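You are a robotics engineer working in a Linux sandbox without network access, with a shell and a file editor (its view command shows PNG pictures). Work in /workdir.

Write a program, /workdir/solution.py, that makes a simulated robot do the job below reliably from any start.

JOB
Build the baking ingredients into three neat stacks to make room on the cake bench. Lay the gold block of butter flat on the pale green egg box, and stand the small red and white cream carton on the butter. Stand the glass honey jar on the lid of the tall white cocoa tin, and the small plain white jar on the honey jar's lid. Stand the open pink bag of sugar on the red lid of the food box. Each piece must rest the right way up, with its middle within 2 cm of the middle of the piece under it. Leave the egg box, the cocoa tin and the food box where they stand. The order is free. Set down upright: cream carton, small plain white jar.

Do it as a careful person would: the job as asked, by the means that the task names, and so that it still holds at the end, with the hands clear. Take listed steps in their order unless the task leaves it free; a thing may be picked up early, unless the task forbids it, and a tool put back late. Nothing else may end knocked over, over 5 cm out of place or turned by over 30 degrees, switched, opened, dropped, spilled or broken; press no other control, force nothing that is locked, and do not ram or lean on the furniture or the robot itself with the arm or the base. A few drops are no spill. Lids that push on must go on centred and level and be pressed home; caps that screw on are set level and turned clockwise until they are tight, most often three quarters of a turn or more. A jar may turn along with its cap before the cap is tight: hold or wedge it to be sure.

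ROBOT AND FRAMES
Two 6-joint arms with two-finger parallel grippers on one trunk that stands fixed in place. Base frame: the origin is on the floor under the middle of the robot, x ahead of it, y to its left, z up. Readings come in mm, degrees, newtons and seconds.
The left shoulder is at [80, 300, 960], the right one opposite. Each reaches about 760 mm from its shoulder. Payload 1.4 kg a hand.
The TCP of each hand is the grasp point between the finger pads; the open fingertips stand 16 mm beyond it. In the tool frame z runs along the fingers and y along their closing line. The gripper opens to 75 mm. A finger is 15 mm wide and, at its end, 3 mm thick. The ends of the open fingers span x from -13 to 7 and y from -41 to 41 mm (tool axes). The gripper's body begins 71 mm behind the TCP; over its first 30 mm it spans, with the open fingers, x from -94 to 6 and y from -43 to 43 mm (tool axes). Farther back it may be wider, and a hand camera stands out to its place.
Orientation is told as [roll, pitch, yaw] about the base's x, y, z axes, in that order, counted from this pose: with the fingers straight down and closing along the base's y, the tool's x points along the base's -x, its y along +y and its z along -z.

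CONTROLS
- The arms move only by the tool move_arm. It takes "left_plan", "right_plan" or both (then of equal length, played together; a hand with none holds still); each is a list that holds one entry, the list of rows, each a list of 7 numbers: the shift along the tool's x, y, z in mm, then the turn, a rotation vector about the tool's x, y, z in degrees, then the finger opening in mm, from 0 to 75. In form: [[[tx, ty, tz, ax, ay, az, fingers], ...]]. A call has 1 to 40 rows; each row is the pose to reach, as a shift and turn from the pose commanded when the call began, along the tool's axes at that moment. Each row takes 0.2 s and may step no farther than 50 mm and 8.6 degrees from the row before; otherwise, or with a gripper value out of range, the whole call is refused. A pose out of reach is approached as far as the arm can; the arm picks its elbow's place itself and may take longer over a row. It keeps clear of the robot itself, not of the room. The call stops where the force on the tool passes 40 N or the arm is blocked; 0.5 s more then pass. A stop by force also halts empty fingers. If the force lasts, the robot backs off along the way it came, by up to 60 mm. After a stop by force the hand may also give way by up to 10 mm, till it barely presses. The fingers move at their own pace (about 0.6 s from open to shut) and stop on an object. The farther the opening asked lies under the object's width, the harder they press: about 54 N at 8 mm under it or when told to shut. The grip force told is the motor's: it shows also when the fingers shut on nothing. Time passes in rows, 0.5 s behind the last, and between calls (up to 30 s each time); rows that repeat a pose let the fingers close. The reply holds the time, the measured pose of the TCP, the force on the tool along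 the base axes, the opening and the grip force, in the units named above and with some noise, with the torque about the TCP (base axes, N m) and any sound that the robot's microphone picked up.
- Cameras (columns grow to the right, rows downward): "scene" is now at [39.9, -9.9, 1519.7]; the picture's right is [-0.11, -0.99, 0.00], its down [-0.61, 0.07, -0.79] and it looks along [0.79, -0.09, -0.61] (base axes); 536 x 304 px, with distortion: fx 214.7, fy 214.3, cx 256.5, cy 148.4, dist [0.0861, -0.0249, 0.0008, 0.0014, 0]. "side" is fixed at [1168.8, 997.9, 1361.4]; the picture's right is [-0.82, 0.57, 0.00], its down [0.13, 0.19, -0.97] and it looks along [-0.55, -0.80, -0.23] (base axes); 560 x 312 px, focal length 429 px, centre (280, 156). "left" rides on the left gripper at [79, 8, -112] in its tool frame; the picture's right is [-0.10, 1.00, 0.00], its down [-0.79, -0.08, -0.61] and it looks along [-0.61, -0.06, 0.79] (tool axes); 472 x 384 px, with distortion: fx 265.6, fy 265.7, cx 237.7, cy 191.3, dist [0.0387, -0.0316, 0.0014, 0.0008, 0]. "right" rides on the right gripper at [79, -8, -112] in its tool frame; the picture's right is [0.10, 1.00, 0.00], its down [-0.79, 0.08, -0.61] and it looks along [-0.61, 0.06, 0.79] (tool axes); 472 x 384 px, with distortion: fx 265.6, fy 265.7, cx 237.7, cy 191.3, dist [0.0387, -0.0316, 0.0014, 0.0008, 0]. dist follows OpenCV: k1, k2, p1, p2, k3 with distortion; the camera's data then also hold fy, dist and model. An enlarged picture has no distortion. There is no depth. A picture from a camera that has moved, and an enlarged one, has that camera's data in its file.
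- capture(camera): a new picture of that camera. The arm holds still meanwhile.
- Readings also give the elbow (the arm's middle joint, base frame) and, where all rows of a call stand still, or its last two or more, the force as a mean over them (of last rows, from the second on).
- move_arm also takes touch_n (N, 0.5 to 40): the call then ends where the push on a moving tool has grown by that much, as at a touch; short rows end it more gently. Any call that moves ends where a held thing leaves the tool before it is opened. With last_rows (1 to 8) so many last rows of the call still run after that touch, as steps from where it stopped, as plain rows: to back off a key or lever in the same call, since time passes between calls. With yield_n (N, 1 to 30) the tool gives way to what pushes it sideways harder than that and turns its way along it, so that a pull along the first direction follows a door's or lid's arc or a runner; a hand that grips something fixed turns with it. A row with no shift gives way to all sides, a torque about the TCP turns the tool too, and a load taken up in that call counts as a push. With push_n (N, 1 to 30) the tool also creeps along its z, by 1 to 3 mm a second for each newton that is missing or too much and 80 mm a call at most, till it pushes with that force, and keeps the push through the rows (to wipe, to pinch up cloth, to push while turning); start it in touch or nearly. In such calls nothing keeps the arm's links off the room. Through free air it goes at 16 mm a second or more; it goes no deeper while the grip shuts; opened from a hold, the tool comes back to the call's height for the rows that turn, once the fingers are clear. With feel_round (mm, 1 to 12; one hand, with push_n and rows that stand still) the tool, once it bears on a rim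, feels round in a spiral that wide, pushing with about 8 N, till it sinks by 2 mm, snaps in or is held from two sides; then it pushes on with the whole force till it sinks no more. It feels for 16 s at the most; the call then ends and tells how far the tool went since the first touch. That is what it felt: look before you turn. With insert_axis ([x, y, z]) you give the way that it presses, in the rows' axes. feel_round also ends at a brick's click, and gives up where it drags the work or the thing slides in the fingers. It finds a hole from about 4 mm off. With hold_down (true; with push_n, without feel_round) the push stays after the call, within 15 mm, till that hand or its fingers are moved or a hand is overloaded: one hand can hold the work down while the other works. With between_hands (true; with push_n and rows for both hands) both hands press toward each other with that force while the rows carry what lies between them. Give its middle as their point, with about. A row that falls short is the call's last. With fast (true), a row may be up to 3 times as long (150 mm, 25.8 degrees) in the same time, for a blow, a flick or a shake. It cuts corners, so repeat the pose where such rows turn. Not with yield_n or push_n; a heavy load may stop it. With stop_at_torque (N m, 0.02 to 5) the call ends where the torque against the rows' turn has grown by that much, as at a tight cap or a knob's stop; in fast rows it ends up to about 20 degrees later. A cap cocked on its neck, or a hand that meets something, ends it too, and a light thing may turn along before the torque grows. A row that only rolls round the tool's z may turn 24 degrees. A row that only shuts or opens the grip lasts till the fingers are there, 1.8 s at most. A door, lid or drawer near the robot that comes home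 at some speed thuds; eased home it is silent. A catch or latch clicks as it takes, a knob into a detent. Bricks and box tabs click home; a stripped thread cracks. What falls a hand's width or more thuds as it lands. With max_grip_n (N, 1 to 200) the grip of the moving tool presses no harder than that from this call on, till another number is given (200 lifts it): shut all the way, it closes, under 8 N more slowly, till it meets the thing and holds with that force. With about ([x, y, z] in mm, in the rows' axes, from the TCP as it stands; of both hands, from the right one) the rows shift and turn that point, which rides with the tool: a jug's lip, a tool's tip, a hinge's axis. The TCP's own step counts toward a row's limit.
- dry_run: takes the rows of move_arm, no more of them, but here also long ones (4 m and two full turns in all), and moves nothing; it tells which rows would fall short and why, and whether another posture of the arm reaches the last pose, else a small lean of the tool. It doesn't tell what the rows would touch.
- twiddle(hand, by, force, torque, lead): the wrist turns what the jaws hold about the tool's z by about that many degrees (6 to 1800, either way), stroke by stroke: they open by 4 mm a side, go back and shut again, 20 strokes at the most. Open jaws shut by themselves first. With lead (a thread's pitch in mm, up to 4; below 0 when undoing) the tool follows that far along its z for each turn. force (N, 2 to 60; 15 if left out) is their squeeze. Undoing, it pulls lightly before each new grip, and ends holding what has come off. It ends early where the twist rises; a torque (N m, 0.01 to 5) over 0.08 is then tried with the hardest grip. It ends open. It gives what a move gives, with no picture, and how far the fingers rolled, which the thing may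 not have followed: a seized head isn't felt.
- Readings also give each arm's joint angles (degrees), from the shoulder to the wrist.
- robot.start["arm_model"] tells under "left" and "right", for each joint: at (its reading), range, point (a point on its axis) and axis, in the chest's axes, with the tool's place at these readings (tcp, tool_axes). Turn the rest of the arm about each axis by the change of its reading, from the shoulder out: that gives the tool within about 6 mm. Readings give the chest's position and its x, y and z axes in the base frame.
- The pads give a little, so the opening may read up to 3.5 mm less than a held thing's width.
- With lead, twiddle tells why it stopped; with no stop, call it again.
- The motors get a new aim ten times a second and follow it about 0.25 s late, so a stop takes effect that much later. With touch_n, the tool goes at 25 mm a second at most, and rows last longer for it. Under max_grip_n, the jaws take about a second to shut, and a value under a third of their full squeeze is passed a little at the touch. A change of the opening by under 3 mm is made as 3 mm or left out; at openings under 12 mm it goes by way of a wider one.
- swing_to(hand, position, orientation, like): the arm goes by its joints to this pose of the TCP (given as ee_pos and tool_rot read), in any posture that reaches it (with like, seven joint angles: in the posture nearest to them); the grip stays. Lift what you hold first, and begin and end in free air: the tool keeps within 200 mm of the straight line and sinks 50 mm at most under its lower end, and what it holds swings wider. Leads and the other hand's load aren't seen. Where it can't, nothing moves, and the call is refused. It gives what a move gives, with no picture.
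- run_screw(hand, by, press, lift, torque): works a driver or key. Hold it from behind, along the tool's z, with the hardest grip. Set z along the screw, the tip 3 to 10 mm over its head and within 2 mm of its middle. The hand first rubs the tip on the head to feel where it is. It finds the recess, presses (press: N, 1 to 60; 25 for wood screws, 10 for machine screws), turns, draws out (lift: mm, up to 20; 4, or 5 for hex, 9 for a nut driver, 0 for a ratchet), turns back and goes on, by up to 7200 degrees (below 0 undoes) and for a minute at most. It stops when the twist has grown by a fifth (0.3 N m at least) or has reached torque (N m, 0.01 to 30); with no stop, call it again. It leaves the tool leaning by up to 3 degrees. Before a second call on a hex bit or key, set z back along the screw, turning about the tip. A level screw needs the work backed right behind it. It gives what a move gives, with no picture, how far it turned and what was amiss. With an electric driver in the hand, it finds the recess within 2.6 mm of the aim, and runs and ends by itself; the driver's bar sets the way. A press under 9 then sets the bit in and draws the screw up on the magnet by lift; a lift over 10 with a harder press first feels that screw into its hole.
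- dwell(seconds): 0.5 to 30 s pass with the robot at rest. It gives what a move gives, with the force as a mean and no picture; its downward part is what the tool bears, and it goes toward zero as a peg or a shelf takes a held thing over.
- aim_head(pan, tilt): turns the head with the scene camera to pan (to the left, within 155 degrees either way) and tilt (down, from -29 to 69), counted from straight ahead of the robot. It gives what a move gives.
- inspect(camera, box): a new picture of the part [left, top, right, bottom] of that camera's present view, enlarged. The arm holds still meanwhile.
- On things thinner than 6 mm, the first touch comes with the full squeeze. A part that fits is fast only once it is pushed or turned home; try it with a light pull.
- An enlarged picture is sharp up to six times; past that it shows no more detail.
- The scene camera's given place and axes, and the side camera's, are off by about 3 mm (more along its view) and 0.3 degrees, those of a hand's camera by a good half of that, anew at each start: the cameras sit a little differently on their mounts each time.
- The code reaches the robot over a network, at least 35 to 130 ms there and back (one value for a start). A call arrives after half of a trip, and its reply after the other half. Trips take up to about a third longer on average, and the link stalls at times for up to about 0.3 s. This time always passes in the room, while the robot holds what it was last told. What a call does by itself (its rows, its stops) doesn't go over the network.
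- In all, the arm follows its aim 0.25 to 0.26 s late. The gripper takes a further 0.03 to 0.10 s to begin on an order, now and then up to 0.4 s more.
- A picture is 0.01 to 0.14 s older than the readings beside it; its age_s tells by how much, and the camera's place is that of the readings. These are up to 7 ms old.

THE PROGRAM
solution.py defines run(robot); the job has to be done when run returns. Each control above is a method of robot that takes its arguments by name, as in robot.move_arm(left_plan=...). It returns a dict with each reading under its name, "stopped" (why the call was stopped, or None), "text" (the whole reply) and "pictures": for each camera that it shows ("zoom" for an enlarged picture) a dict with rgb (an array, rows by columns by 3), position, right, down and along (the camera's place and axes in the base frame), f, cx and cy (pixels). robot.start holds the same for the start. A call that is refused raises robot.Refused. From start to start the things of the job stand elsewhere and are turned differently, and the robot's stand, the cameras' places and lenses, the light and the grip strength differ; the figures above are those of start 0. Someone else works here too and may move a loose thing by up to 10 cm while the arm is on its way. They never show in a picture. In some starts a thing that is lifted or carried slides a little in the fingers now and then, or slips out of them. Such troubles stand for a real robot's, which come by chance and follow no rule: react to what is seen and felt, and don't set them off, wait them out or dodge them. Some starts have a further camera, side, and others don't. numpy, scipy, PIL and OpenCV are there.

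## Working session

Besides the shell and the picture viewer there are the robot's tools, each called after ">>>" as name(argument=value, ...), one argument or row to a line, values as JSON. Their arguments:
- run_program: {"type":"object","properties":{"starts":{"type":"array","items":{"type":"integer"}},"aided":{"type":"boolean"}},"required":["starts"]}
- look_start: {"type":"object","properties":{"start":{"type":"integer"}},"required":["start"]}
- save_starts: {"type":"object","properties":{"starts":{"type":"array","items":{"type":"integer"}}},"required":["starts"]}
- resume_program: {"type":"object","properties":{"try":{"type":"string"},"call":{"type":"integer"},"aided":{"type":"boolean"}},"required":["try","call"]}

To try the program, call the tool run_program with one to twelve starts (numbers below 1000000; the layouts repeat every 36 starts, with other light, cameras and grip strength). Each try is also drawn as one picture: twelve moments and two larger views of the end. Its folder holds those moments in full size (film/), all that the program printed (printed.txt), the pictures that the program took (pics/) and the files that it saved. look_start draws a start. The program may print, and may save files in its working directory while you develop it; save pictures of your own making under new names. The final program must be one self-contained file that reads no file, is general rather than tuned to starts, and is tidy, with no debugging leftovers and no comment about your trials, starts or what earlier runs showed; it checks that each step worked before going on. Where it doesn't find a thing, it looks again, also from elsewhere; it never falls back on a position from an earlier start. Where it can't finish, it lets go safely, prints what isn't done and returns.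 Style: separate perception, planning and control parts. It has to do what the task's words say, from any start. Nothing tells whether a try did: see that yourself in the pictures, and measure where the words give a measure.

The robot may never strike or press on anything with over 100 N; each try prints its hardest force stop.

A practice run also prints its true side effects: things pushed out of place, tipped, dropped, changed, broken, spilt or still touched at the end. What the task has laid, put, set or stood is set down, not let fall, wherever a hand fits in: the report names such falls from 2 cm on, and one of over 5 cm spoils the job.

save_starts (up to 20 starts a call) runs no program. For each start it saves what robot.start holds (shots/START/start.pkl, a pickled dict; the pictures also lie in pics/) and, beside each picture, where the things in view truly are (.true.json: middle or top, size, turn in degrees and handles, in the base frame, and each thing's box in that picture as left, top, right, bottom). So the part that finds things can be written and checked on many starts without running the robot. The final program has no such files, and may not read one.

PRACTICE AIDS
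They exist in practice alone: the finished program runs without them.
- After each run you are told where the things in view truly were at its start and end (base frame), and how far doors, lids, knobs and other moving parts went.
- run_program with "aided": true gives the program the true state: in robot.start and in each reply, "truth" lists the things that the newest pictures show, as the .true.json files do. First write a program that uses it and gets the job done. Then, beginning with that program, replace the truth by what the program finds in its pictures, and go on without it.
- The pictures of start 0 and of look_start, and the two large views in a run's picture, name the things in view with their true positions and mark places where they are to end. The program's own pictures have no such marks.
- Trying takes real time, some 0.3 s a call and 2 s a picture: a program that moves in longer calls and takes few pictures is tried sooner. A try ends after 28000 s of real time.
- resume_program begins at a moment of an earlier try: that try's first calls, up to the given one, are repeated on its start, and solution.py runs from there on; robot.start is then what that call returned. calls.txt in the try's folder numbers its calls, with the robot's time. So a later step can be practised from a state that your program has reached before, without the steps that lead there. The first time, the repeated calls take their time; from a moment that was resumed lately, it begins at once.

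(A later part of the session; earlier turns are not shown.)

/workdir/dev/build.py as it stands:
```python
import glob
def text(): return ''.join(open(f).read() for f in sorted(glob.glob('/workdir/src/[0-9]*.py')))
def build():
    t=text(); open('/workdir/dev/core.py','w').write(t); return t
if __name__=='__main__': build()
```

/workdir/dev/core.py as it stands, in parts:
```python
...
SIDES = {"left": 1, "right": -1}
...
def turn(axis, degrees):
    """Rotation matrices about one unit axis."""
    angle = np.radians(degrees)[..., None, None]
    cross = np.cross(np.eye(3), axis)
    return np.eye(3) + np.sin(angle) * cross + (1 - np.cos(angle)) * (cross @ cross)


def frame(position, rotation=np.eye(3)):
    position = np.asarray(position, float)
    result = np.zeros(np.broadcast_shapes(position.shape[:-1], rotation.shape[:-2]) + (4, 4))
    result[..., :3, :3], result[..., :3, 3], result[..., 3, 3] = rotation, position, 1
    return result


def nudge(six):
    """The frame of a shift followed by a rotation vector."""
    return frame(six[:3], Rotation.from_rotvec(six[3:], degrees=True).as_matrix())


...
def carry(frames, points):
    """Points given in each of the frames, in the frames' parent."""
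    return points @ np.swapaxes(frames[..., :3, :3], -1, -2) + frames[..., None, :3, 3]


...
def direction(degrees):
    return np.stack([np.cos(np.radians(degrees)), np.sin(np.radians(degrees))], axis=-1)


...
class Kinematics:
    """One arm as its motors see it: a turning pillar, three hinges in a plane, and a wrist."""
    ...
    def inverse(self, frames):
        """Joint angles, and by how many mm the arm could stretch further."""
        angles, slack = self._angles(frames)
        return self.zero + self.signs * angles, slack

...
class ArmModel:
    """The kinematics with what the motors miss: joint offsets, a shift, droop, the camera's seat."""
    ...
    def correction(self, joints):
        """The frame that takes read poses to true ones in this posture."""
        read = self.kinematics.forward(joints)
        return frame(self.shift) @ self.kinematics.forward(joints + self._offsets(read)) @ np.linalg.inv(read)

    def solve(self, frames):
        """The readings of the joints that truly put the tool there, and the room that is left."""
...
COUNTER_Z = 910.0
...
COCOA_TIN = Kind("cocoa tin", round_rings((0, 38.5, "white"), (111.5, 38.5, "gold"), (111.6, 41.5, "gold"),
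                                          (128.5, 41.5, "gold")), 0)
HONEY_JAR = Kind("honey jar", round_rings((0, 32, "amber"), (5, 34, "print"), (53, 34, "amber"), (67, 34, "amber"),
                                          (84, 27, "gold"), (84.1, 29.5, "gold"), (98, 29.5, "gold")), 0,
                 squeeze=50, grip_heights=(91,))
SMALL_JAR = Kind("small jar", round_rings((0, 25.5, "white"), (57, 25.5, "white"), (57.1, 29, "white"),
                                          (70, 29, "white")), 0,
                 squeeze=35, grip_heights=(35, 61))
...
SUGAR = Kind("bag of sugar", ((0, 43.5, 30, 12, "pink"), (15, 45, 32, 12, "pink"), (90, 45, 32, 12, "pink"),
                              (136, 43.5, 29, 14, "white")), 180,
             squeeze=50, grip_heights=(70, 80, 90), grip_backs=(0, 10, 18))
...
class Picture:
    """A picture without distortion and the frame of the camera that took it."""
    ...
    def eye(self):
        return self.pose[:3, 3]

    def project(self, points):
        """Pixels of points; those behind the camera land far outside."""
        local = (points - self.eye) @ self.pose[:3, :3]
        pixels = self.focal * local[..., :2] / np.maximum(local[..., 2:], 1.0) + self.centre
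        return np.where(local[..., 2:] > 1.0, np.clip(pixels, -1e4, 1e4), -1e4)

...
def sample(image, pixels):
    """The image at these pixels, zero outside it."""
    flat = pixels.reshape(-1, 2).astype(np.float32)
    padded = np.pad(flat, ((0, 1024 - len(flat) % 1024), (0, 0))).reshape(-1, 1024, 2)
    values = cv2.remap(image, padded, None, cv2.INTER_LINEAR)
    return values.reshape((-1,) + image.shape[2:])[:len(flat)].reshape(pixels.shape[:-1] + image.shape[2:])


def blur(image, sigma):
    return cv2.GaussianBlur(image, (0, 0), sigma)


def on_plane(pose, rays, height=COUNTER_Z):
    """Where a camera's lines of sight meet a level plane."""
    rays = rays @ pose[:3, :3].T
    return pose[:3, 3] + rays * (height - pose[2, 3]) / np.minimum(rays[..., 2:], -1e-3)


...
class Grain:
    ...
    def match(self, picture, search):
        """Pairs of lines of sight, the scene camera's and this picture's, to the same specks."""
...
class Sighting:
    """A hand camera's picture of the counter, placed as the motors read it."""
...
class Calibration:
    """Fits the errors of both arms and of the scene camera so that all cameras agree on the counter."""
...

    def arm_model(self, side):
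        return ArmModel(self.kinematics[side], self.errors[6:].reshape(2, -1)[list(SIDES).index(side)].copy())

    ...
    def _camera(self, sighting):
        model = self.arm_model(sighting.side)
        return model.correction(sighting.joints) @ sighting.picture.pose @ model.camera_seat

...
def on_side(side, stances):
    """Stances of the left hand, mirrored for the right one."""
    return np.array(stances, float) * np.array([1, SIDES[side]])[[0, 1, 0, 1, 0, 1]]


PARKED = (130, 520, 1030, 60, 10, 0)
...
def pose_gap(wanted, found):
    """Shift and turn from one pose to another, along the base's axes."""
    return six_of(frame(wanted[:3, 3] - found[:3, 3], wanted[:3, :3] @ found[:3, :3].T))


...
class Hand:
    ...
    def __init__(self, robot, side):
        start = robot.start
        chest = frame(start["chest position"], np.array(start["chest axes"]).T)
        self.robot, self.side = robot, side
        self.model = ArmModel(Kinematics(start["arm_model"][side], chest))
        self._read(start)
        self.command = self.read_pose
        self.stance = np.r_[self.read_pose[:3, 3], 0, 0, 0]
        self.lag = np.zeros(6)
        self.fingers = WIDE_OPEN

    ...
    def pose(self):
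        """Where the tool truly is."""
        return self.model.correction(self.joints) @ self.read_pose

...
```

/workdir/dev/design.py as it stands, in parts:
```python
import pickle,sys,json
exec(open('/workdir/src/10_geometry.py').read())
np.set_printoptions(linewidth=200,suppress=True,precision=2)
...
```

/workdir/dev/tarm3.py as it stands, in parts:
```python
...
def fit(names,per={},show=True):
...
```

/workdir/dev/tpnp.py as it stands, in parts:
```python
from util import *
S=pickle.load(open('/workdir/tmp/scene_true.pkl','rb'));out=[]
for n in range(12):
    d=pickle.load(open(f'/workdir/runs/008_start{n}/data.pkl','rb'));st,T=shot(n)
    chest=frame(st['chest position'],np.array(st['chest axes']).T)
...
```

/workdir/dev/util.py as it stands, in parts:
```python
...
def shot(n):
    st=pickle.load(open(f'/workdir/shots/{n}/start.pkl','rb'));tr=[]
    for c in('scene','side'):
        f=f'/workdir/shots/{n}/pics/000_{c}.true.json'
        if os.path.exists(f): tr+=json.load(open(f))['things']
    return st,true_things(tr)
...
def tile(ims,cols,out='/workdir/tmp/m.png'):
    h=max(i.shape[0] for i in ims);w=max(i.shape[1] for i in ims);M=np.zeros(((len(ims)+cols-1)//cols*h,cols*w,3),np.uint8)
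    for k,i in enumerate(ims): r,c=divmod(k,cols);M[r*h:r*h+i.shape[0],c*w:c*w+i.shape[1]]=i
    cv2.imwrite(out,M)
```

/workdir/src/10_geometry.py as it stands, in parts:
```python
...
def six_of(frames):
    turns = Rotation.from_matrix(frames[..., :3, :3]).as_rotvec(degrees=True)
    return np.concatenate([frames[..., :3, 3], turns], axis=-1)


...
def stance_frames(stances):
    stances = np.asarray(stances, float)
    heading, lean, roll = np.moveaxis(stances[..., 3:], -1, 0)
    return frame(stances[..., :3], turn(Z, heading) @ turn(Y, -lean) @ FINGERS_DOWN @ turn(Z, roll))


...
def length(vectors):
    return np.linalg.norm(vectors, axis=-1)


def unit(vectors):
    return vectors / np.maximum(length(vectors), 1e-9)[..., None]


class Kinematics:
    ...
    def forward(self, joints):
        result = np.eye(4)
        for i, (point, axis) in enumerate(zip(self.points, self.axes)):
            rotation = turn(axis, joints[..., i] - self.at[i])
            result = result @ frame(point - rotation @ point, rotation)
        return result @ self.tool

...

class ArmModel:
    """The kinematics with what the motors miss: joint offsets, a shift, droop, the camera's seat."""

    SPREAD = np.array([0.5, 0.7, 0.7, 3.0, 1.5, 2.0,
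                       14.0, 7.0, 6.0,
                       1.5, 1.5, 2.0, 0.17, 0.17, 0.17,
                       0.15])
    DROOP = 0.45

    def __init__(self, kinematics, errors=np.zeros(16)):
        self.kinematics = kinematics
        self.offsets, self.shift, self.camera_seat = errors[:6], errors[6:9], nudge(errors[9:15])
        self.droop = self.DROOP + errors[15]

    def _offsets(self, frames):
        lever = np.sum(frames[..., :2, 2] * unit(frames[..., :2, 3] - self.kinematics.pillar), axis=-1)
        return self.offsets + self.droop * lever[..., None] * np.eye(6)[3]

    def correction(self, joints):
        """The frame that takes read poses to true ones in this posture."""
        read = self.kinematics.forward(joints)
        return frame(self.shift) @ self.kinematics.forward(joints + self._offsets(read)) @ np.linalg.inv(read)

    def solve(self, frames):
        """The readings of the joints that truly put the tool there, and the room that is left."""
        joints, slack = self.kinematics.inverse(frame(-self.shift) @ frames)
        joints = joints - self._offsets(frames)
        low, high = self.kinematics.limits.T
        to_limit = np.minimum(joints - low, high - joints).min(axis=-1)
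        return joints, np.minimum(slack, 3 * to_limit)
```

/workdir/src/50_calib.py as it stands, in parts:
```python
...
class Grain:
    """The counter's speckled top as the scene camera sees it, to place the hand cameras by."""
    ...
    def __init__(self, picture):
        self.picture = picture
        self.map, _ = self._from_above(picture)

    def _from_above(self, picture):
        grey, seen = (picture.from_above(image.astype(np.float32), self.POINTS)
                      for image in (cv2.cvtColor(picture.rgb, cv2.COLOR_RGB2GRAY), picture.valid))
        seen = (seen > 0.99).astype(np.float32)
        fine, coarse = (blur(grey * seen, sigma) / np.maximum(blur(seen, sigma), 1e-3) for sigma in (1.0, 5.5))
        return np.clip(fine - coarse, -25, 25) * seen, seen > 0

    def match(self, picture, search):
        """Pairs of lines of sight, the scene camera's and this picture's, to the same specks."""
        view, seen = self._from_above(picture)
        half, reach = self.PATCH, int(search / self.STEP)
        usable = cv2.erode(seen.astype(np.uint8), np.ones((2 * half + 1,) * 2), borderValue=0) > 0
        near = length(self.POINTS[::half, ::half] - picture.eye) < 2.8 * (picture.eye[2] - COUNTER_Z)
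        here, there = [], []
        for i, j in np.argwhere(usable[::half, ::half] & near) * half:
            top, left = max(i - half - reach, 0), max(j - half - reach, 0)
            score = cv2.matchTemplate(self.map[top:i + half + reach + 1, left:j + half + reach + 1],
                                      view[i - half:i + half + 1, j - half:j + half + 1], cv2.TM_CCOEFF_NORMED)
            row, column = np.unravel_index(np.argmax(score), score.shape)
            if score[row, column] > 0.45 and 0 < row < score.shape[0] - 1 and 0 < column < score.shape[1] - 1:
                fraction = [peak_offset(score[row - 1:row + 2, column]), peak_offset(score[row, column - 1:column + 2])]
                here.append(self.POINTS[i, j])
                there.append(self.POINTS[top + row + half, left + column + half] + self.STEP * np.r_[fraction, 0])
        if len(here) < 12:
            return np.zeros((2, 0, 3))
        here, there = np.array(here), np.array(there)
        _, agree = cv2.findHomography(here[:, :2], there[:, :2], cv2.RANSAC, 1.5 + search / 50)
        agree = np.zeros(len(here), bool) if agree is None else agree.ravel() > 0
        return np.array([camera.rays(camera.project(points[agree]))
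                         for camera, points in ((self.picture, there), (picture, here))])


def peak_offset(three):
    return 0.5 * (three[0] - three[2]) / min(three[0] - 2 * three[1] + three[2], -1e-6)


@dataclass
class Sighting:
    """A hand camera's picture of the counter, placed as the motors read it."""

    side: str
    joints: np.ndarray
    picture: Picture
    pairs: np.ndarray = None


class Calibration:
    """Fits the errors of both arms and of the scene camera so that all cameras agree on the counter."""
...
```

```bash
cd /workdir/dev; cat > tplay.py <<'E'
from util import *
S=pickle.load(open('/workdir/tmp/scene_true.pkl','rb'));out={}
for n in (4,8,10):
    d=pickle.load(open(f'/workdir/runs/009_start{n}/data.pkl','rb'));st,T=shot(n);e8=pickle.load(open(f'/workdir/runs/008_start{n}/data.pkl','rb'))['errors']
    chest=frame(st['chest position'],np.array(st['chest axes']).T)
    K={s:Kinematics(st['arm_model'][s],chest) for s in SIDES}
    pano=Picture(*d['pano']);pano.pose=pano.pose@nudge(S[n]);cal=Calibration(K,pano);cal.errors=e8.copy();out[n]=[]
    for r in d['rec']:
        s=Sighting('right',r['q'],Picture(*r['pic']));pose=cal._camera(s)
        for search in(28,5):
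            pairs=cal.grain.match(replace(s.picture,pose=pose),search)
            if pairs.shape[1]<30: break
            P=on_plane(pano.pose,pairs[0]);px=pairs[1,:,:2]
            def res(e):
                l=carry(np.linalg.inv(pose@nudge(e)),P);return (s.picture.focal*(l[:,:2]/l[:,2:]-px)).ravel()
            f=least_squares(res,np.zeros(6),loss='soft_l1',f_scale=.3);pose=pose@nudge(f.x)
        else:
            cov=np.linalg.inv(f.jac.T@f.jac)*f.fun.var()
            out[n].append(dict(tag=r['tag'],q=r['q'],prev=r['prev'],cmdq=K['right'].inverse(r['cmd'])[0],read=s.picture.pose,tool=r['read'],true=pose,sd=np.sqrt(np.diag(cov)),K=K['right']))
pickle.dump(out,open('/workdir/tmp/play.pkl','wb'))
E
timeout 550 python3 tplay.py; cat > tplay2.py <<'E'
from util import *
D=pickle.load(open('/workdir/tmp/play.pkl','rb'))
def chain(K,q):
    r=np.eye(4);P=[];A=[]
    for i,(p,a) in enumerate(zip(K.points,K.axes)):
        P.append(carry(r,p[None])[0]);A.append(r[:3,:3]@a);R=turn(a,q[i]-K.at[i]);r=r@frame(p-R@p,R)
    return np.array(P),np.array(A),r@K.tool
def jac(P,A,p): return np.r_[np.cross(np.radians(A),p-P).T,A.T]
if __name__=='__main__':
  for n,O in D.items():
    print(n,len(O))
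    for j in (0,4,5,1,3):
        oo=[o for o in O if o['tag'][:2]==('step',j)];E=[]
        for o in oo:
            P,A,_=chain(o['K'],o['q']);J=jac(P,A,o['read'][:3,3]);E.append(np.linalg.solve(J,pose_gap(o['true'],o['read'])))
        E=np.array(E);m=np.mean([o['q'][j] for o in oo])
        print(' j',j,'cmd ',np.array([o['cmdq'][j]-m for o in oo]));print('     read',np.array([o['q'][j]-m for o in oo]));print('     err ',E[:,j]-E[:,j].mean())
E
python3 tplay2.py
```

```text
4 61
 j 0 cmd  [-2.19  0.31  0.81  1.31  0.81  0.41  0.01 -0.39 -0.99 -0.39  0.01  0.41  0.81]
     read [-2.07  0.23  0.63  1.03  0.83  0.53  0.23 -0.27 -0.97 -0.67 -0.17  0.13  0.53]
     err  [ 0.09 -0.09 -0.06 -0.12  0.12  0.14  0.19  0.17  0.11 -0.18 -0.1  -0.13 -0.13]
 j 4 cmd  [-4.42  1.58  4.58  1.58 -0.42 -2.42]
     read [-4.18  1.12  4.02  1.82 -0.38 -2.38]
     err  [ 0.12 -0.09 -0.12 -0.02  0.02  0.09]
 j 5 cmd  [-4.66  1.34  4.34  1.34 -0.66 -2.66]
     read [-4.35  0.85  4.05  1.85 -0.35 -2.05]
     err  [ 0.04 -0.05 -0.09  0.06  0.    0.04]
 j 1 cmd  [-2.49  0.51  2.01  0.51 -0.49 -1.49]
     read [-2.05 -0.15  1.35  1.25  0.35 -0.75]
     err  [-0.04 -0.02 -0.05  0.06  0.    0.05]
 j 3 cmd  [-4.53  1.47  4.47  1.47 -0.53 -2.53]
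     read [-4.43  1.27  3.87  1.37  0.07 -2.13]
     err  [-0.38  0.12  0.12  0.06  0.15 -0.07]
8 62
 j 0 cmd  [-2.19  0.31  0.81  1.31  0.81  0.41  0.01 -0.39 -0.99 -0.39  0.01  0.41  0.81]
     read [-2.25  0.15  0.65  1.05  0.75  0.65 -0.05 -0.15 -0.85 -0.55 -0.15  0.15  0.65]
     err  [ 0.19 -0.1  -0.15 -0.17  0.11  0.11  0.18  0.2   0.18 -0.11 -0.11 -0.17 -0.15]
 j 4 cmd  [-4.61  1.39  4.39  1.39 -0.61 -2.61]
     read [-4.25  0.95  4.25  1.85 -0.25 -2.55]
     err  [ 0.09 -0.09 -0.11 -0.    0.05  0.06]
 j 5 cmd  [-4.6  1.4  4.4  1.4 -0.6 -2.6]
     read [-4.28  1.02  4.02  1.62 -0.38 -1.98]
     err  [ 0.05 -0.05 -0.04  0.01  0.03  0.01]
 j 1 cmd  [-2.75  0.25  1.75  0.25 -0.75 -1.75]
     read [-1.98 -0.18  1.82  1.52 -0.28 -0.88]
     err  [-0.17  0.03  0.23  0.14 -0.1  -0.13]
 j 3 cmd  [-4.59  1.41  4.41  1.41 -0.59 -2.59]
     read [-4.4  1.4  4.1  1.5 -0.6 -2. ]
     err  [ 0.03  0.04  0.01  0.03 -0.07 -0.05]
10 61
 j 0 cmd  [-2.21  0.29  0.79  1.29  0.79  0.39 -0.01 -0.41 -1.01 -0.41 -0.01  0.39  0.79]
     read [-1.98 -0.08  0.52  1.12  0.82  0.62  0.32 -0.28 -0.88 -0.58 -0.18  0.12  0.52]
     err  [ 0.14 -0.1  -0.09 -0.13  0.19  0.2   0.19  0.18  0.11 -0.16 -0.19 -0.18 -0.15]
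 j 4 cmd  [-4.56  1.44  4.44  1.44 -0.56 -2.56]
     read [-4.5  1.   4.2  1.8 -0.1 -2.4]
     err  [ 0.07 -0.07 -0.11  0.01  0.05  0.04]
 j 5 cmd  [-4.53  1.47  4.47  1.47 -0.53 -2.53]
     read [-4.32  0.98  4.18  1.88 -0.42 -2.32]
     err  [ 0.04 -0.02 -0.08  0.01  0.04  0.02]
 j 1 cmd  [-2.49  0.51  2.01  0.51 -0.49 -1.49]
     read [-1.62 -0.22  1.38  1.08  0.48 -1.12]
     err  [ 0.09 -0.07 -0.1  -0.    0.08 -0.  ]
 j 3 cmd  [-4.61  1.39  4.39  1.39 -0.61 -2.61]
     read [-4.5  1.4  4.1  1.7 -0.6 -2.1]
     err  [ 0.11 -0.11 -0.1   0.04 -0.07  0.14]
```

```bash
cd /workdir/dev; cat > tplay3.py <<'E'
from util import *
from tplay2 import chain,jac,D
import tarm3
G={}
for n,O in D.items():
    os_=[o for o in O if o['tag'][0]=='rand' and o['sd'][2]<1]+[o for o in O if o['tag'][0]=='step'][3:8:4];K=os_[0]['K'];G[n,'r']=os_
    for o in os_:
        P,A,T=chain(K,o['q']);o['J']=jac(P,A,o['read'][:3,3])
        tq=lambda c,j:np.r_[(np.cross(c-P,-Z)*A).sum(1)[:j],np.zeros(6-j)]*9.81e-3
        o['tau']=0.7*tq(carry(T,np.array([[-35,0,-110.]]))[0],6)+0.4*tq(P[4],4)+0.35*tq(P[3],3)+1.0*tq((P[2]+P[3])/2,3)+1.4*tq((P[1]+P[2])/2,2)
        o['dir']=np.clip((o['q']-o['prev'])/.3,-1,1)
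        R=o['read'][:3,:3];o['A']=np.c_[o['J'],np.eye(6)[:,:3],np.block([[R,0*R],[0*R,R]])]
        o['fk']=pose_gap(o['tool'],T)
    def cam(o,e):
        M=ArmModel(K,np.r_[e,-.45]);return M.correction(o['q'])@o['read']@M.camera_seat
    sp=ArmModel.SPREAD[:15]
    e=least_squares(lambda e:np.concatenate([e/sp]+[pose_gap(o['true'],cam(o,e))/np.array([.7,.7,.7,.1,.1,.1]) for o in os_]),np.zeros(15)).x
    for o in os_: o['y']=pose_gap(o['true'],cam(o,e))+o['A']@e
    print(n,len(os_),e,'\n rms',np.std([pose_gap(o['true'],cam(o,e)) for o in os_],0),'fk',np.mean([o['fk'] for o in os_],0),np.std([o['fk'] for o in os_],0),'\n tau',np.min([o['tau'] for o in os_],0),np.max([o['tau'] for o in os_],0))
G0=tarm3.G;tarm3.G=G;fit=tarm3.fit
fit(['const'],show=False)
for k in('tau','sign','dir','gain'): fit(['const',k],show=False)
fit(['const','tau','dir']);fit(['const','tau','sign','dir'])
for k,s in(('tau',.05),('sign',.05),('dir',.05),('gain',.2),('gain',.5)): fit(['const','tau','sign','dir'],{k:s},False)
tarm3.G={**G,**G0};fit(['const','tau','sign','dir'],{'gain':.3})
pickle.dump(tarm3.G,open('/workdir/tmp/arm_all.pkl','wb'))
E
python3 tplay3.py
```

```text
4 26 [-0.4   0.05 -0.1  -0.45 -1.04  0.38 -5.02 -0.39 -1.44  0.57  1.09  2.42 -0.13  0.01 -0.02] 
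 rms [0.62 0.82 0.56 0.19 0.17 0.18] fk [-0.1   0.01 -0.13 -0.    0.   -0.01] [0.21 0.19 0.26 0.04 0.04 0.04] 
 tau [ 0.    0.29  4.59  0.59 -0.16 -0.06] [0.   8.3  5.97 1.2  0.31 0.04]
8 27 [-0.12  0.54  0.05  5.04 -0.29 -1.36 16.77  1.41 -3.11  0.63  1.01 -1.23 -0.22  0.3   0.17] 
 rms [0.7  0.81 0.7  0.26 0.21 0.16] fk [-0.22 -0.09  0.1  -0.   -0.01 -0.02] [0.18 0.27 0.29 0.04 0.04 0.04] 
 tau [ 0.    0.33  4.56  0.6  -0.16 -0.06] [0.   8.53 5.96 1.2  0.3  0.04]
10 26 [ 0.45  0.16  0.04 -0.6   1.74 -1.6  -3.01  4.53  0.08  0.66  0.77  0.59 -0.06 -0.   -0.05] 
 rms [0.52 0.68 0.52 0.12 0.15 0.18] fk [ 0.04  0.02  0.07 -0.01  0.    0.01] [0.15 0.27 0.26 0.04 0.06 0.04] 
 tau [ 0.    0.34  4.6   0.59 -0.16 -0.06] [0.   8.27 5.96 1.2  0.31 0.04]
['const'] [] chi2/n 5.74 -2ll 2985
['const', 'tau'] [] chi2/n 5.36 -2ll 2805
['const', 'sign'] [] chi2/n 5.57 -2ll 2904
['const', 'dir'] [] chi2/n 4.63 -2ll 2459
['const', 'gain'] [] chi2/n 4.69 -2ll 2487
['const', 'tau', 'dir'] [] chi2/n 4.32 -2ll 2310
     const [-0.1   0.15 -0.71  0.91  0.1  -0.8   0.32  1.12 -0.29] [0.34 0.29 0.38 1.21 0.81 1.03 2.05 1.61 1.39]
     tau [ 0.    0.01  0.18 -0.15 -0.08 -2.63] [2.24 0.   0.02 0.07 0.06 0.32]
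     dir [-0.17 -0.05 -0.03 -0.04 -0.07 -0.08] [0.01 0.01 0.01 0.01 0.01 0.01]
['const', 'tau', 'sign', 'dir'] [] chi2/n 4.22 -2ll 2262
     const [-0.08  0.07 -0.4   0.53  0.11 -0.81  0.3   1.07 -0.26] [0.34 1.59 1.59 1.71 0.81 1.03 2.05 1.61 1.39]
     tau [ 0.    0.01  0.19 -0.15 -0.45  3.39] [2.24 0.   0.02 0.07 0.1  1.27]
     sign [ 0.    0.07 -0.4   0.53  0.07 -0.35] [2.24 1.59 1.59 1.71 0.02 0.07]
     dir [-0.17 -0.05 -0.02 -0.05 -0.07 -0.09] [0.01 0.01 0.01 0.01 0.01 0.01]
['const', 'tau', 'sign', 'dir'] ['tau'] chi2/n 4.14 -2ll 2245
['const', 'tau', 'sign', 'dir'] ['sign'] chi2/n 4.13 -2ll 2233
['const', 'tau', 'sign', 'dir'] ['dir'] chi2/n 4.18 -2ll 2293
['const', 'tau', 'sign', 'dir'] ['gain'] chi2/n 3.02 -2ll 1743
['const', 'tau', 'sign', 'dir'] ['gain'] chi2/n 2.92 -2ll 1727
['const', 'tau', 'sign', 'dir'] ['gain'] chi2/n 2.99 -2ll 6408
     const [ 0.21 -0.13  0.05 -0.18  0.68 -0.24 -1.42 -0.1  -0.94] [0.12 0.11 1.58 1.6  0.29 0.38 1.37 0.73 0.6 ]
     tau [ 0.    0.01 -0.04  0.57 -0.6  -9.68] [2.24 0.01 0.02 0.04 0.09 1.01]
     sign [ 0.    0.19  0.05 -0.18  0.03  0.2 ] [2.24 0.02 1.58 1.6  0.01 0.05]
     dir [-0.2  -0.02 -0.02 -0.01 -0.12 -0.05] [0.01 0.01 0.01 0.01 0.01 0.01]
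```

```bash
cd /workdir; python3 - <<'E'
p='src/10_geometry.py';s=open(p).read()
a=s.index('class ArmModel:')
s=s[:a]+'''class ArmModel:
    """The kinematics with what the motors miss: joint errors, a shift, droop, the camera's seat."""

    SPREAD = np.array([0.6, 0.5, 0.6, 2.8, 1.5, 2.0,  # joint offsets
                       0.5, 0.5, 0.5, 0.5, 0.5, 0.5,  # their growth over 100 degrees
                       12.0, 6.0, 4.0,                # shift of the whole arm
                       1.2, 1.2, 2.2, 0.17, 0.17, 0.17,  # seat of the hand camera
                       0.12])                         # droop of the wrist
    DROOP = 0.5
    PLAY = np.array([0.17, 0.03, 0.02, 0.03, 0.08, 0.06])

    def __init__(self, kinematics, errors=np.zeros(22)):
        self.kinematics = kinematics
        self.offsets, self.growth, self.shift = errors[:6], errors[6:12] / 100, errors[12:15]
        self.camera_seat, self.droop = nudge(errors[15:21]), self.DROOP + errors[21]

    def _offsets(self, joints, frames):
        lever = np.sum(frames[..., :2, 2] * unit(frames[..., :2, 3] - self.kinematics.pillar), axis=-1)
        return self.offsets + self.growth * (joints - self.kinematics.at) + self.droop * lever[..., None] * np.eye(6)[3]

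    def correction(self, joints, play):
        """The frame that takes read poses to true ones in this posture."""
        read = self.kinematics.forward(joints)
        true = frame(self.shift) @ self.kinematics.forward(joints + play + self._offsets(joints, read))
        return true @ np.linalg.inv(read)

    def solve(self, frames):
        """The readings of the joints that truly put the tool there, and the room that is left."""
        joints, slack = self.kinematics.inverse(frame(-self.shift) @ frames)
        joints = joints - self._offsets(joints, frames)
        low, high = self.kinematics.limits.T
        to_limit = np.minimum(joints - low, high - joints).min(axis=-1)
        return joints, np.minimum(slack, 3 * to_limit)
'''
open(p,'w').write(s)
p='src/50_calib.py';s=open(p).read()
a=s.index('    def match(self')
s=s[:a]+'''    def match(self, picture, search):
        """Specks of the counter that the picture shows too, and its lines of sight to them."""
        view, seen = self._from_above(picture)
        half, reach = self.PATCH, int(search / self.STEP)
        usable = cv2.erode(seen.astype(np.uint8), np.ones((2 * half + 1,) * 2), borderValue=0) > 0
        near = length(self.POINTS[::half, ::half] - picture.eye) < 2.8 * (picture.eye[2] - COUNTER_Z)
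        here, there = [], []
        for i, j in np.argwhere(usable[::half, ::half] & near) * half:
            top, left = max(i - half - reach, 0), max(j - half - reach, 0)
            score = cv2.matchTemplate(self.map[top:i + half + reach + 1, left:j + half + reach + 1],
                                      view[i - half:i + half + 1, j - half:j + half + 1], cv2.TM_CCOEFF_NORMED)
            row, column = np.unravel_index(np.argmax(score), score.shape)
            if score[row, column] > 0.45 and 0 < row < score.shape[0] - 1 and 0 < column < score.shape[1] - 1:
                fraction = [peak_offset(score[row - 1:row + 2, column]), peak_offset(score[row, column - 1:column + 2])]
                here.append(self.POINTS[i, j])
                there.append(self.POINTS[top + row + half, left + column + half] + self.STEP * np.r_[fraction, 0])
        if len(here) < 12:
            return np.zeros((2, 0, 3))
        here, there = np.array(here), np.array(there)
        _, agree = cv2.findHomography(here[:, :2], there[:, :2], cv2.RANSAC, 1.2 + search / 50)
        agree = np.zeros(len(here), bool) if agree is None else agree.ravel() > 0
        return there[agree], picture.rays(picture.project(here[agree]))


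def peak_offset(three):
    return 0.5 * (three[0] - three[2]) / min(three[0] - 2 * three[1] + three[2], -1e-6)


@dataclass
class Sighting:
    """A hand camera's picture, placed as the motors read it."""

    picture: Picture
    joints: np.ndarray
    play: np.ndarray

    def true_pose(self, model):
        return model.correction(self.joints, self.play) @ self.picture.pose @ model.camera_seat

    def true_picture(self, model):
        return replace(self.picture, pose=self.true_pose(model))


class Calibration:
    """Fits the errors of one arm so that its camera agrees with the scene camera on the counter."""

    ENOUGH_SPECKS = 25
    ROUGHNESS = np.array([0.5, 0.5, 0.5, 0.1, 0.1, 0.1])  # of a single pose about the model

    def __init__(self, kinematics, grain):
        self.kinematics, self.grain = kinematics, grain
        self.errors = np.zeros(len(ArmModel.SPREAD))
        self.fixes = []

    @property
    def model(self):
        return ArmModel(self.kinematics, self.errors)

    def add(self, sighting):
        """Take in a picture of the counter, if the camera can be placed by it."""
        picture = sighting.true_picture(self.model)
        for search in (25, 5) if self.fixes else (65, 15, 5):
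            specks, rays = self.grain.match(picture, search)
            if len(specks) < self.ENOUGH_SPECKS:
                return
            pose, covariance = self._place_camera(picture, specks, rays)
            picture = replace(picture, pose=pose)
        whitener = np.linalg.inv(np.linalg.cholesky(4 * covariance + np.diag(self.ROUGHNESS ** 2)))
        self.fixes.append((sighting, np.linalg.inv(pose), whitener))
        self.errors = least_squares(self._misfits, self.errors, x_scale=ArmModel.SPREAD, loss="soft_l1",
                                    f_scale=3, max_nfev=10, xtol=2e-3).x

    @staticmethod
    def _place_camera(picture, specks, rays):
        def misfits(six):
            local = carry(np.linalg.inv(picture.pose @ nudge(six)), specks)
            return np.r_[picture.focal * (local[:, :2] / local[:, 2:] - rays[:, :2]).ravel(), six / 30]

        fit = least_squares(misfits, np.zeros(6), loss="soft_l1", f_scale=0.4, max_nfev=20)
        return picture.pose @ nudge(fit.x), np.linalg.inv(fit.jac.T @ fit.jac) * np.mean(fit.fun ** 2)

    def _misfits(self, errors):
        model = ArmModel(self.kinematics, errors)
        return np.concatenate([errors / ArmModel.SPREAD]
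                              + [whitener @ six_of(to_fix @ sighting.true_pose(model))
                                 for sighting, to_fix, whitener in self.fixes])
'''
s=s.replace("        self.picture = picture\n        self.map, _","        self.map, _")
open(p,'w').write(s)
E
cat > dev/tcal.py <<'E'
from util import *
D=pickle.load(open('/workdir/tmp/play.pkl','rb'));S=pickle.load(open('/workdir/tmp/scene_true.pkl','rb'))
ST=[PARKED,(270, 280, 1070, 25, 50, 90), (260, 180, 1250, -30, 65, 90), (490, 200, 1170, -40, 70, 90),(380, 250, 1130, -10, 30, 0), (520, 170, 1145, -45, 52, -90), (480, 280, 1200, 15, 45, -70),(440, 380, 1210, 0, 75, -95)]
def calibrate(n,side,skip=(),aligned=False):
    d=pickle.load(open(f'/workdir/runs/008_start{n}/data.pkl','rb'));st,T=shot(n)
    K=Kinematics(st['arm_model'][side],frame(st['chest position'],np.array(st['chest axes']).T))
    pano=Picture(*d['pano'])
    if aligned: pano.pose=pano.pose@nudge(S[n])
    cal=Calibration(K,Grain(pano));sg=[s for s in d['sight'] if s[0]==side];ss=on_side(side,ST);out=[]
    for i,(_,q,p) in enumerate(sg):
        a,b=ss[i],ss[i+1];qs=cal.model.solve(stance_frames(np.array([b+(a-b)*.06,b])))[0]
        s=Sighting(Picture(*p),q,np.clip(qs[0]-qs[1],-ArmModel.PLAY,ArmModel.PLAY));out.append(s)
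        if i not in skip: cal.add(s)
    return cal,out
if __name__=='__main__':
  for skip in((),(1,),(1,6)):
    for n,O in D.items():
        t=time.time();cal,_=calibrate(n,'right',skip,True);M=cal.model;E=[]
        for o in O:
            if o['tag'][0]=='rand' and o['sd'][2]<1:
                s=Sighting(Picture(None,o['read'],0,0,0),o['q'],np.clip(o['prev']-o['q'],-M.PLAY,M.PLAY));tcp=np.linalg.inv(o['read'])@o['tool']
                E.append(pose_gap(o['true']@tcp,s.true_pose(M)@tcp))
        print(skip,n,len(cal.fixes),np.mean(E,0),np.std(E,0),'%.1fs'%(time.time()-t))
E
cd dev; timeout 550 python3 tcal.py
```

```text
() 4 7 [ 0.29  0.4  -0.19  0.08 -0.15  0.06] [0.47 0.51 0.57 0.28 0.22 0.09] 4.3s
() 8 7 [-0.31 -0.17 -0.53  0.2  -0.15  0.09] [0.67 0.74 0.83 0.43 0.34 0.1 ] 4.4s
() 10 7 [ 0.03 -0.22 -0.44  0.04 -0.09  0.1 ] [0.49 0.72 0.48 0.21 0.17 0.07] 4.3s
(1,) 4 6 [-0.18  0.28 -0.36  0.03 -0.14  0.02] [0.49 0.81 0.7  0.27 0.27 0.13] 3.9s
(1,) 8 6 [-0.56 -0.27 -0.65  0.18 -0.14  0.09] [0.74 0.84 0.9  0.41 0.35 0.1 ] 3.5s
(1,) 10 6 [-0.13 -0.27 -0.33  0.02 -0.06  0.08] [0.59 0.85 0.55 0.17 0.18 0.08] 3.7s
(1, 6) 4 5 [ 0.    0.02  0.01  0.14 -0.19  0.07] [0.43 0.84 0.52 0.25 0.23 0.11] 3.4s
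(1, 6) 8 5 [-0.68 -0.39 -0.68  0.27 -0.18  0.08] [0.7  0.88 0.85 0.41 0.32 0.09] 2.9s
(1, 6) 10 5 [-0.15 -0.23 -0.03  0.07 -0.07  0.13] [0.5  0.81 0.56 0.16 0.19 0.07] 2.8s
```

```bash
cd /workdir/dev; cat > tcrop.py <<'E'
from util import *
ims=[]
for k in (SMALL_JAR,HONEY_JAR,COCOA_TIN,SUGAR):
  for n in range(12):
    d=pickle.load(open(f'/workdir/runs/008_start{n}/data.pkl','rb'));st,T=shot(n);p=Picture(*d['pano']);t=T[k]
    c=p.project(t.pose[:3,3]+Z*k.height/2);r=int(82*p.focal/length(t.pose[:3,3]-p.eye))
    im=cv2.getRectSubPix(p.rgb,(2*r,2*r),tuple(c.tolist()))[...,::-1];ims.append(cv2.resize(im,(160,160),interpolation=cv2.INTER_AREA))
tile(ims,12)
E
python3 tcrop.py
```

```text
(no output)
```

View /workdir/tmp/m.png

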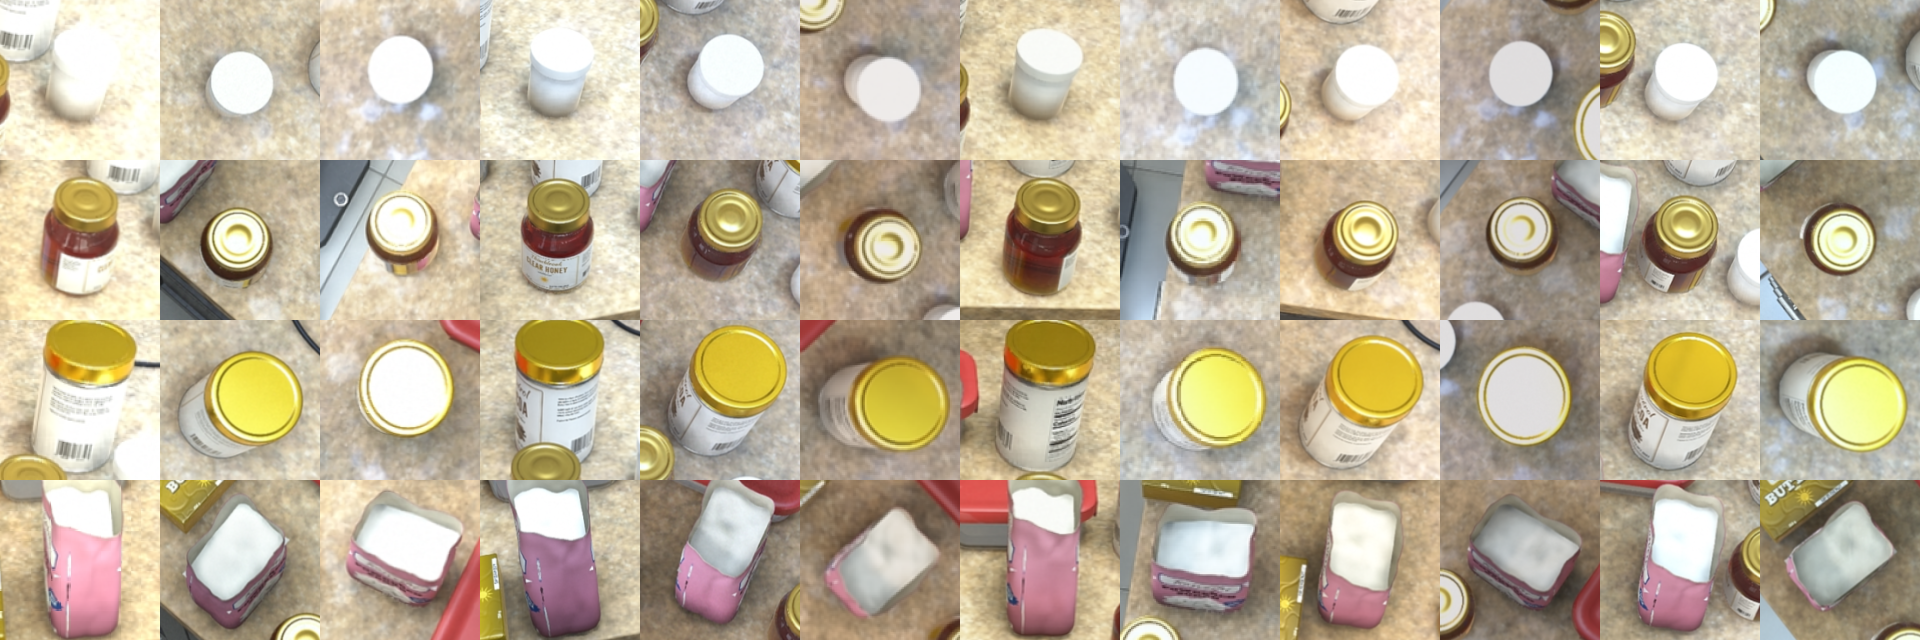

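```bash
cd /workdir/dev; cat > tsm.py <<'E'
from util import *
ims=[]
def rough(rgb):
    L=np.log(blur(rgb.astype(np.float32),1.0)+12);hp=length(L-blur(L,2.5))
    g=cv2.GaussianBlur(L[...,2],(0,0),.5);gx,gy=cv2.Sobel(g,-1,1,0)/8,cv2.Sobel(g,-1,0,1)/8
    var=cv2.blur(gx*gx+gy*gy,(7,7))-cv2.blur(gx,(7,7))**2-cv2.blur(gy,(7,7))**2
    return cv2.erode(np.sqrt(np.maximum(var,0)),cv2.getStructuringElement(cv2.MORPH_ELLIPSE,(13,13)))
for n in range(12):
    d=pickle.load(open(f'/workdir/runs/008_start{n}/data.pkl','rb'));st,T=shot(n);p=Picture(*d['pano']);R=rough(p.rgb)*1000
    t=T[SMALL_JAR];ring=direction(np.arange(0,360,5));at=lambda t,r,h:sample(R,p.project(np.c_[t.xy+r*ring,np.full(72,910+h)]))
    print(n,'lid',np.percentile(at(t,20,70),[50,90]),'ctr',np.percentile(np.r_[at(t,70,0),at(t,90,0)],[3,20,50]),'sugar',np.percentile(at(T[SUGAR],12,120),[50,90]))
    c=p.project(t.pose[:3,3]+Z*35);r=int(82*p.focal/length(t.pose[:3,3]-p.eye))
    ims.append(cv2.resize(cv2.getRectSubPix(np.clip(R*40,0,255).astype(np.uint8),(2*r,2*r),tuple(c.tolist())),(160,160))[...,None].repeat(3,-1))
tile(ims,12)
E
python3 tsm.py
```

```text
0 lid [0.34 0.43] ctr [0.33 4.52 6.97] sugar [0.2  2.52]
1 lid [1.5  2.25] ctr [5.17 6.57 9.21] sugar [1.   1.34]
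2 lid [0.51 6.42] ctr [ 5.82  8.53 10.75] sugar [0.53 0.57]
3 lid [0.16 0.25] ctr [0.13 5.77 8.49] sugar [0.31 0.37]
4 lid [0.64 0.8 ] ctr [4.36 6.61 8.7 ] sugar [3.18 4.08]
5 lid [0.35 0.45] ctr [ 7.76 10.05 12.72] sugar [4.92 7.47]
6 lid [0.58 0.66] ctr [ 0.53  7.2  10.39] sugar [0.89 7.01]
7 lid [0.41 0.52] ctr [ 7.15  8.95 10.83] sugar [2.13 3.75]
8 lid [0.34 0.62] ctr [3.65 6.16 8.16] sugar [1.26 2.12]
9 lid [0.38 0.54] ctr [0.59 6.03 8.73] sugar [1.79 2.14]
10 lid [0.2  0.25] ctr [5.04 7.17 9.82] sugar [0.24 0.31]
11 lid [0.46 0.57] ctr [4.26 6.79 9.13] sugar [2.15 3.54]
```

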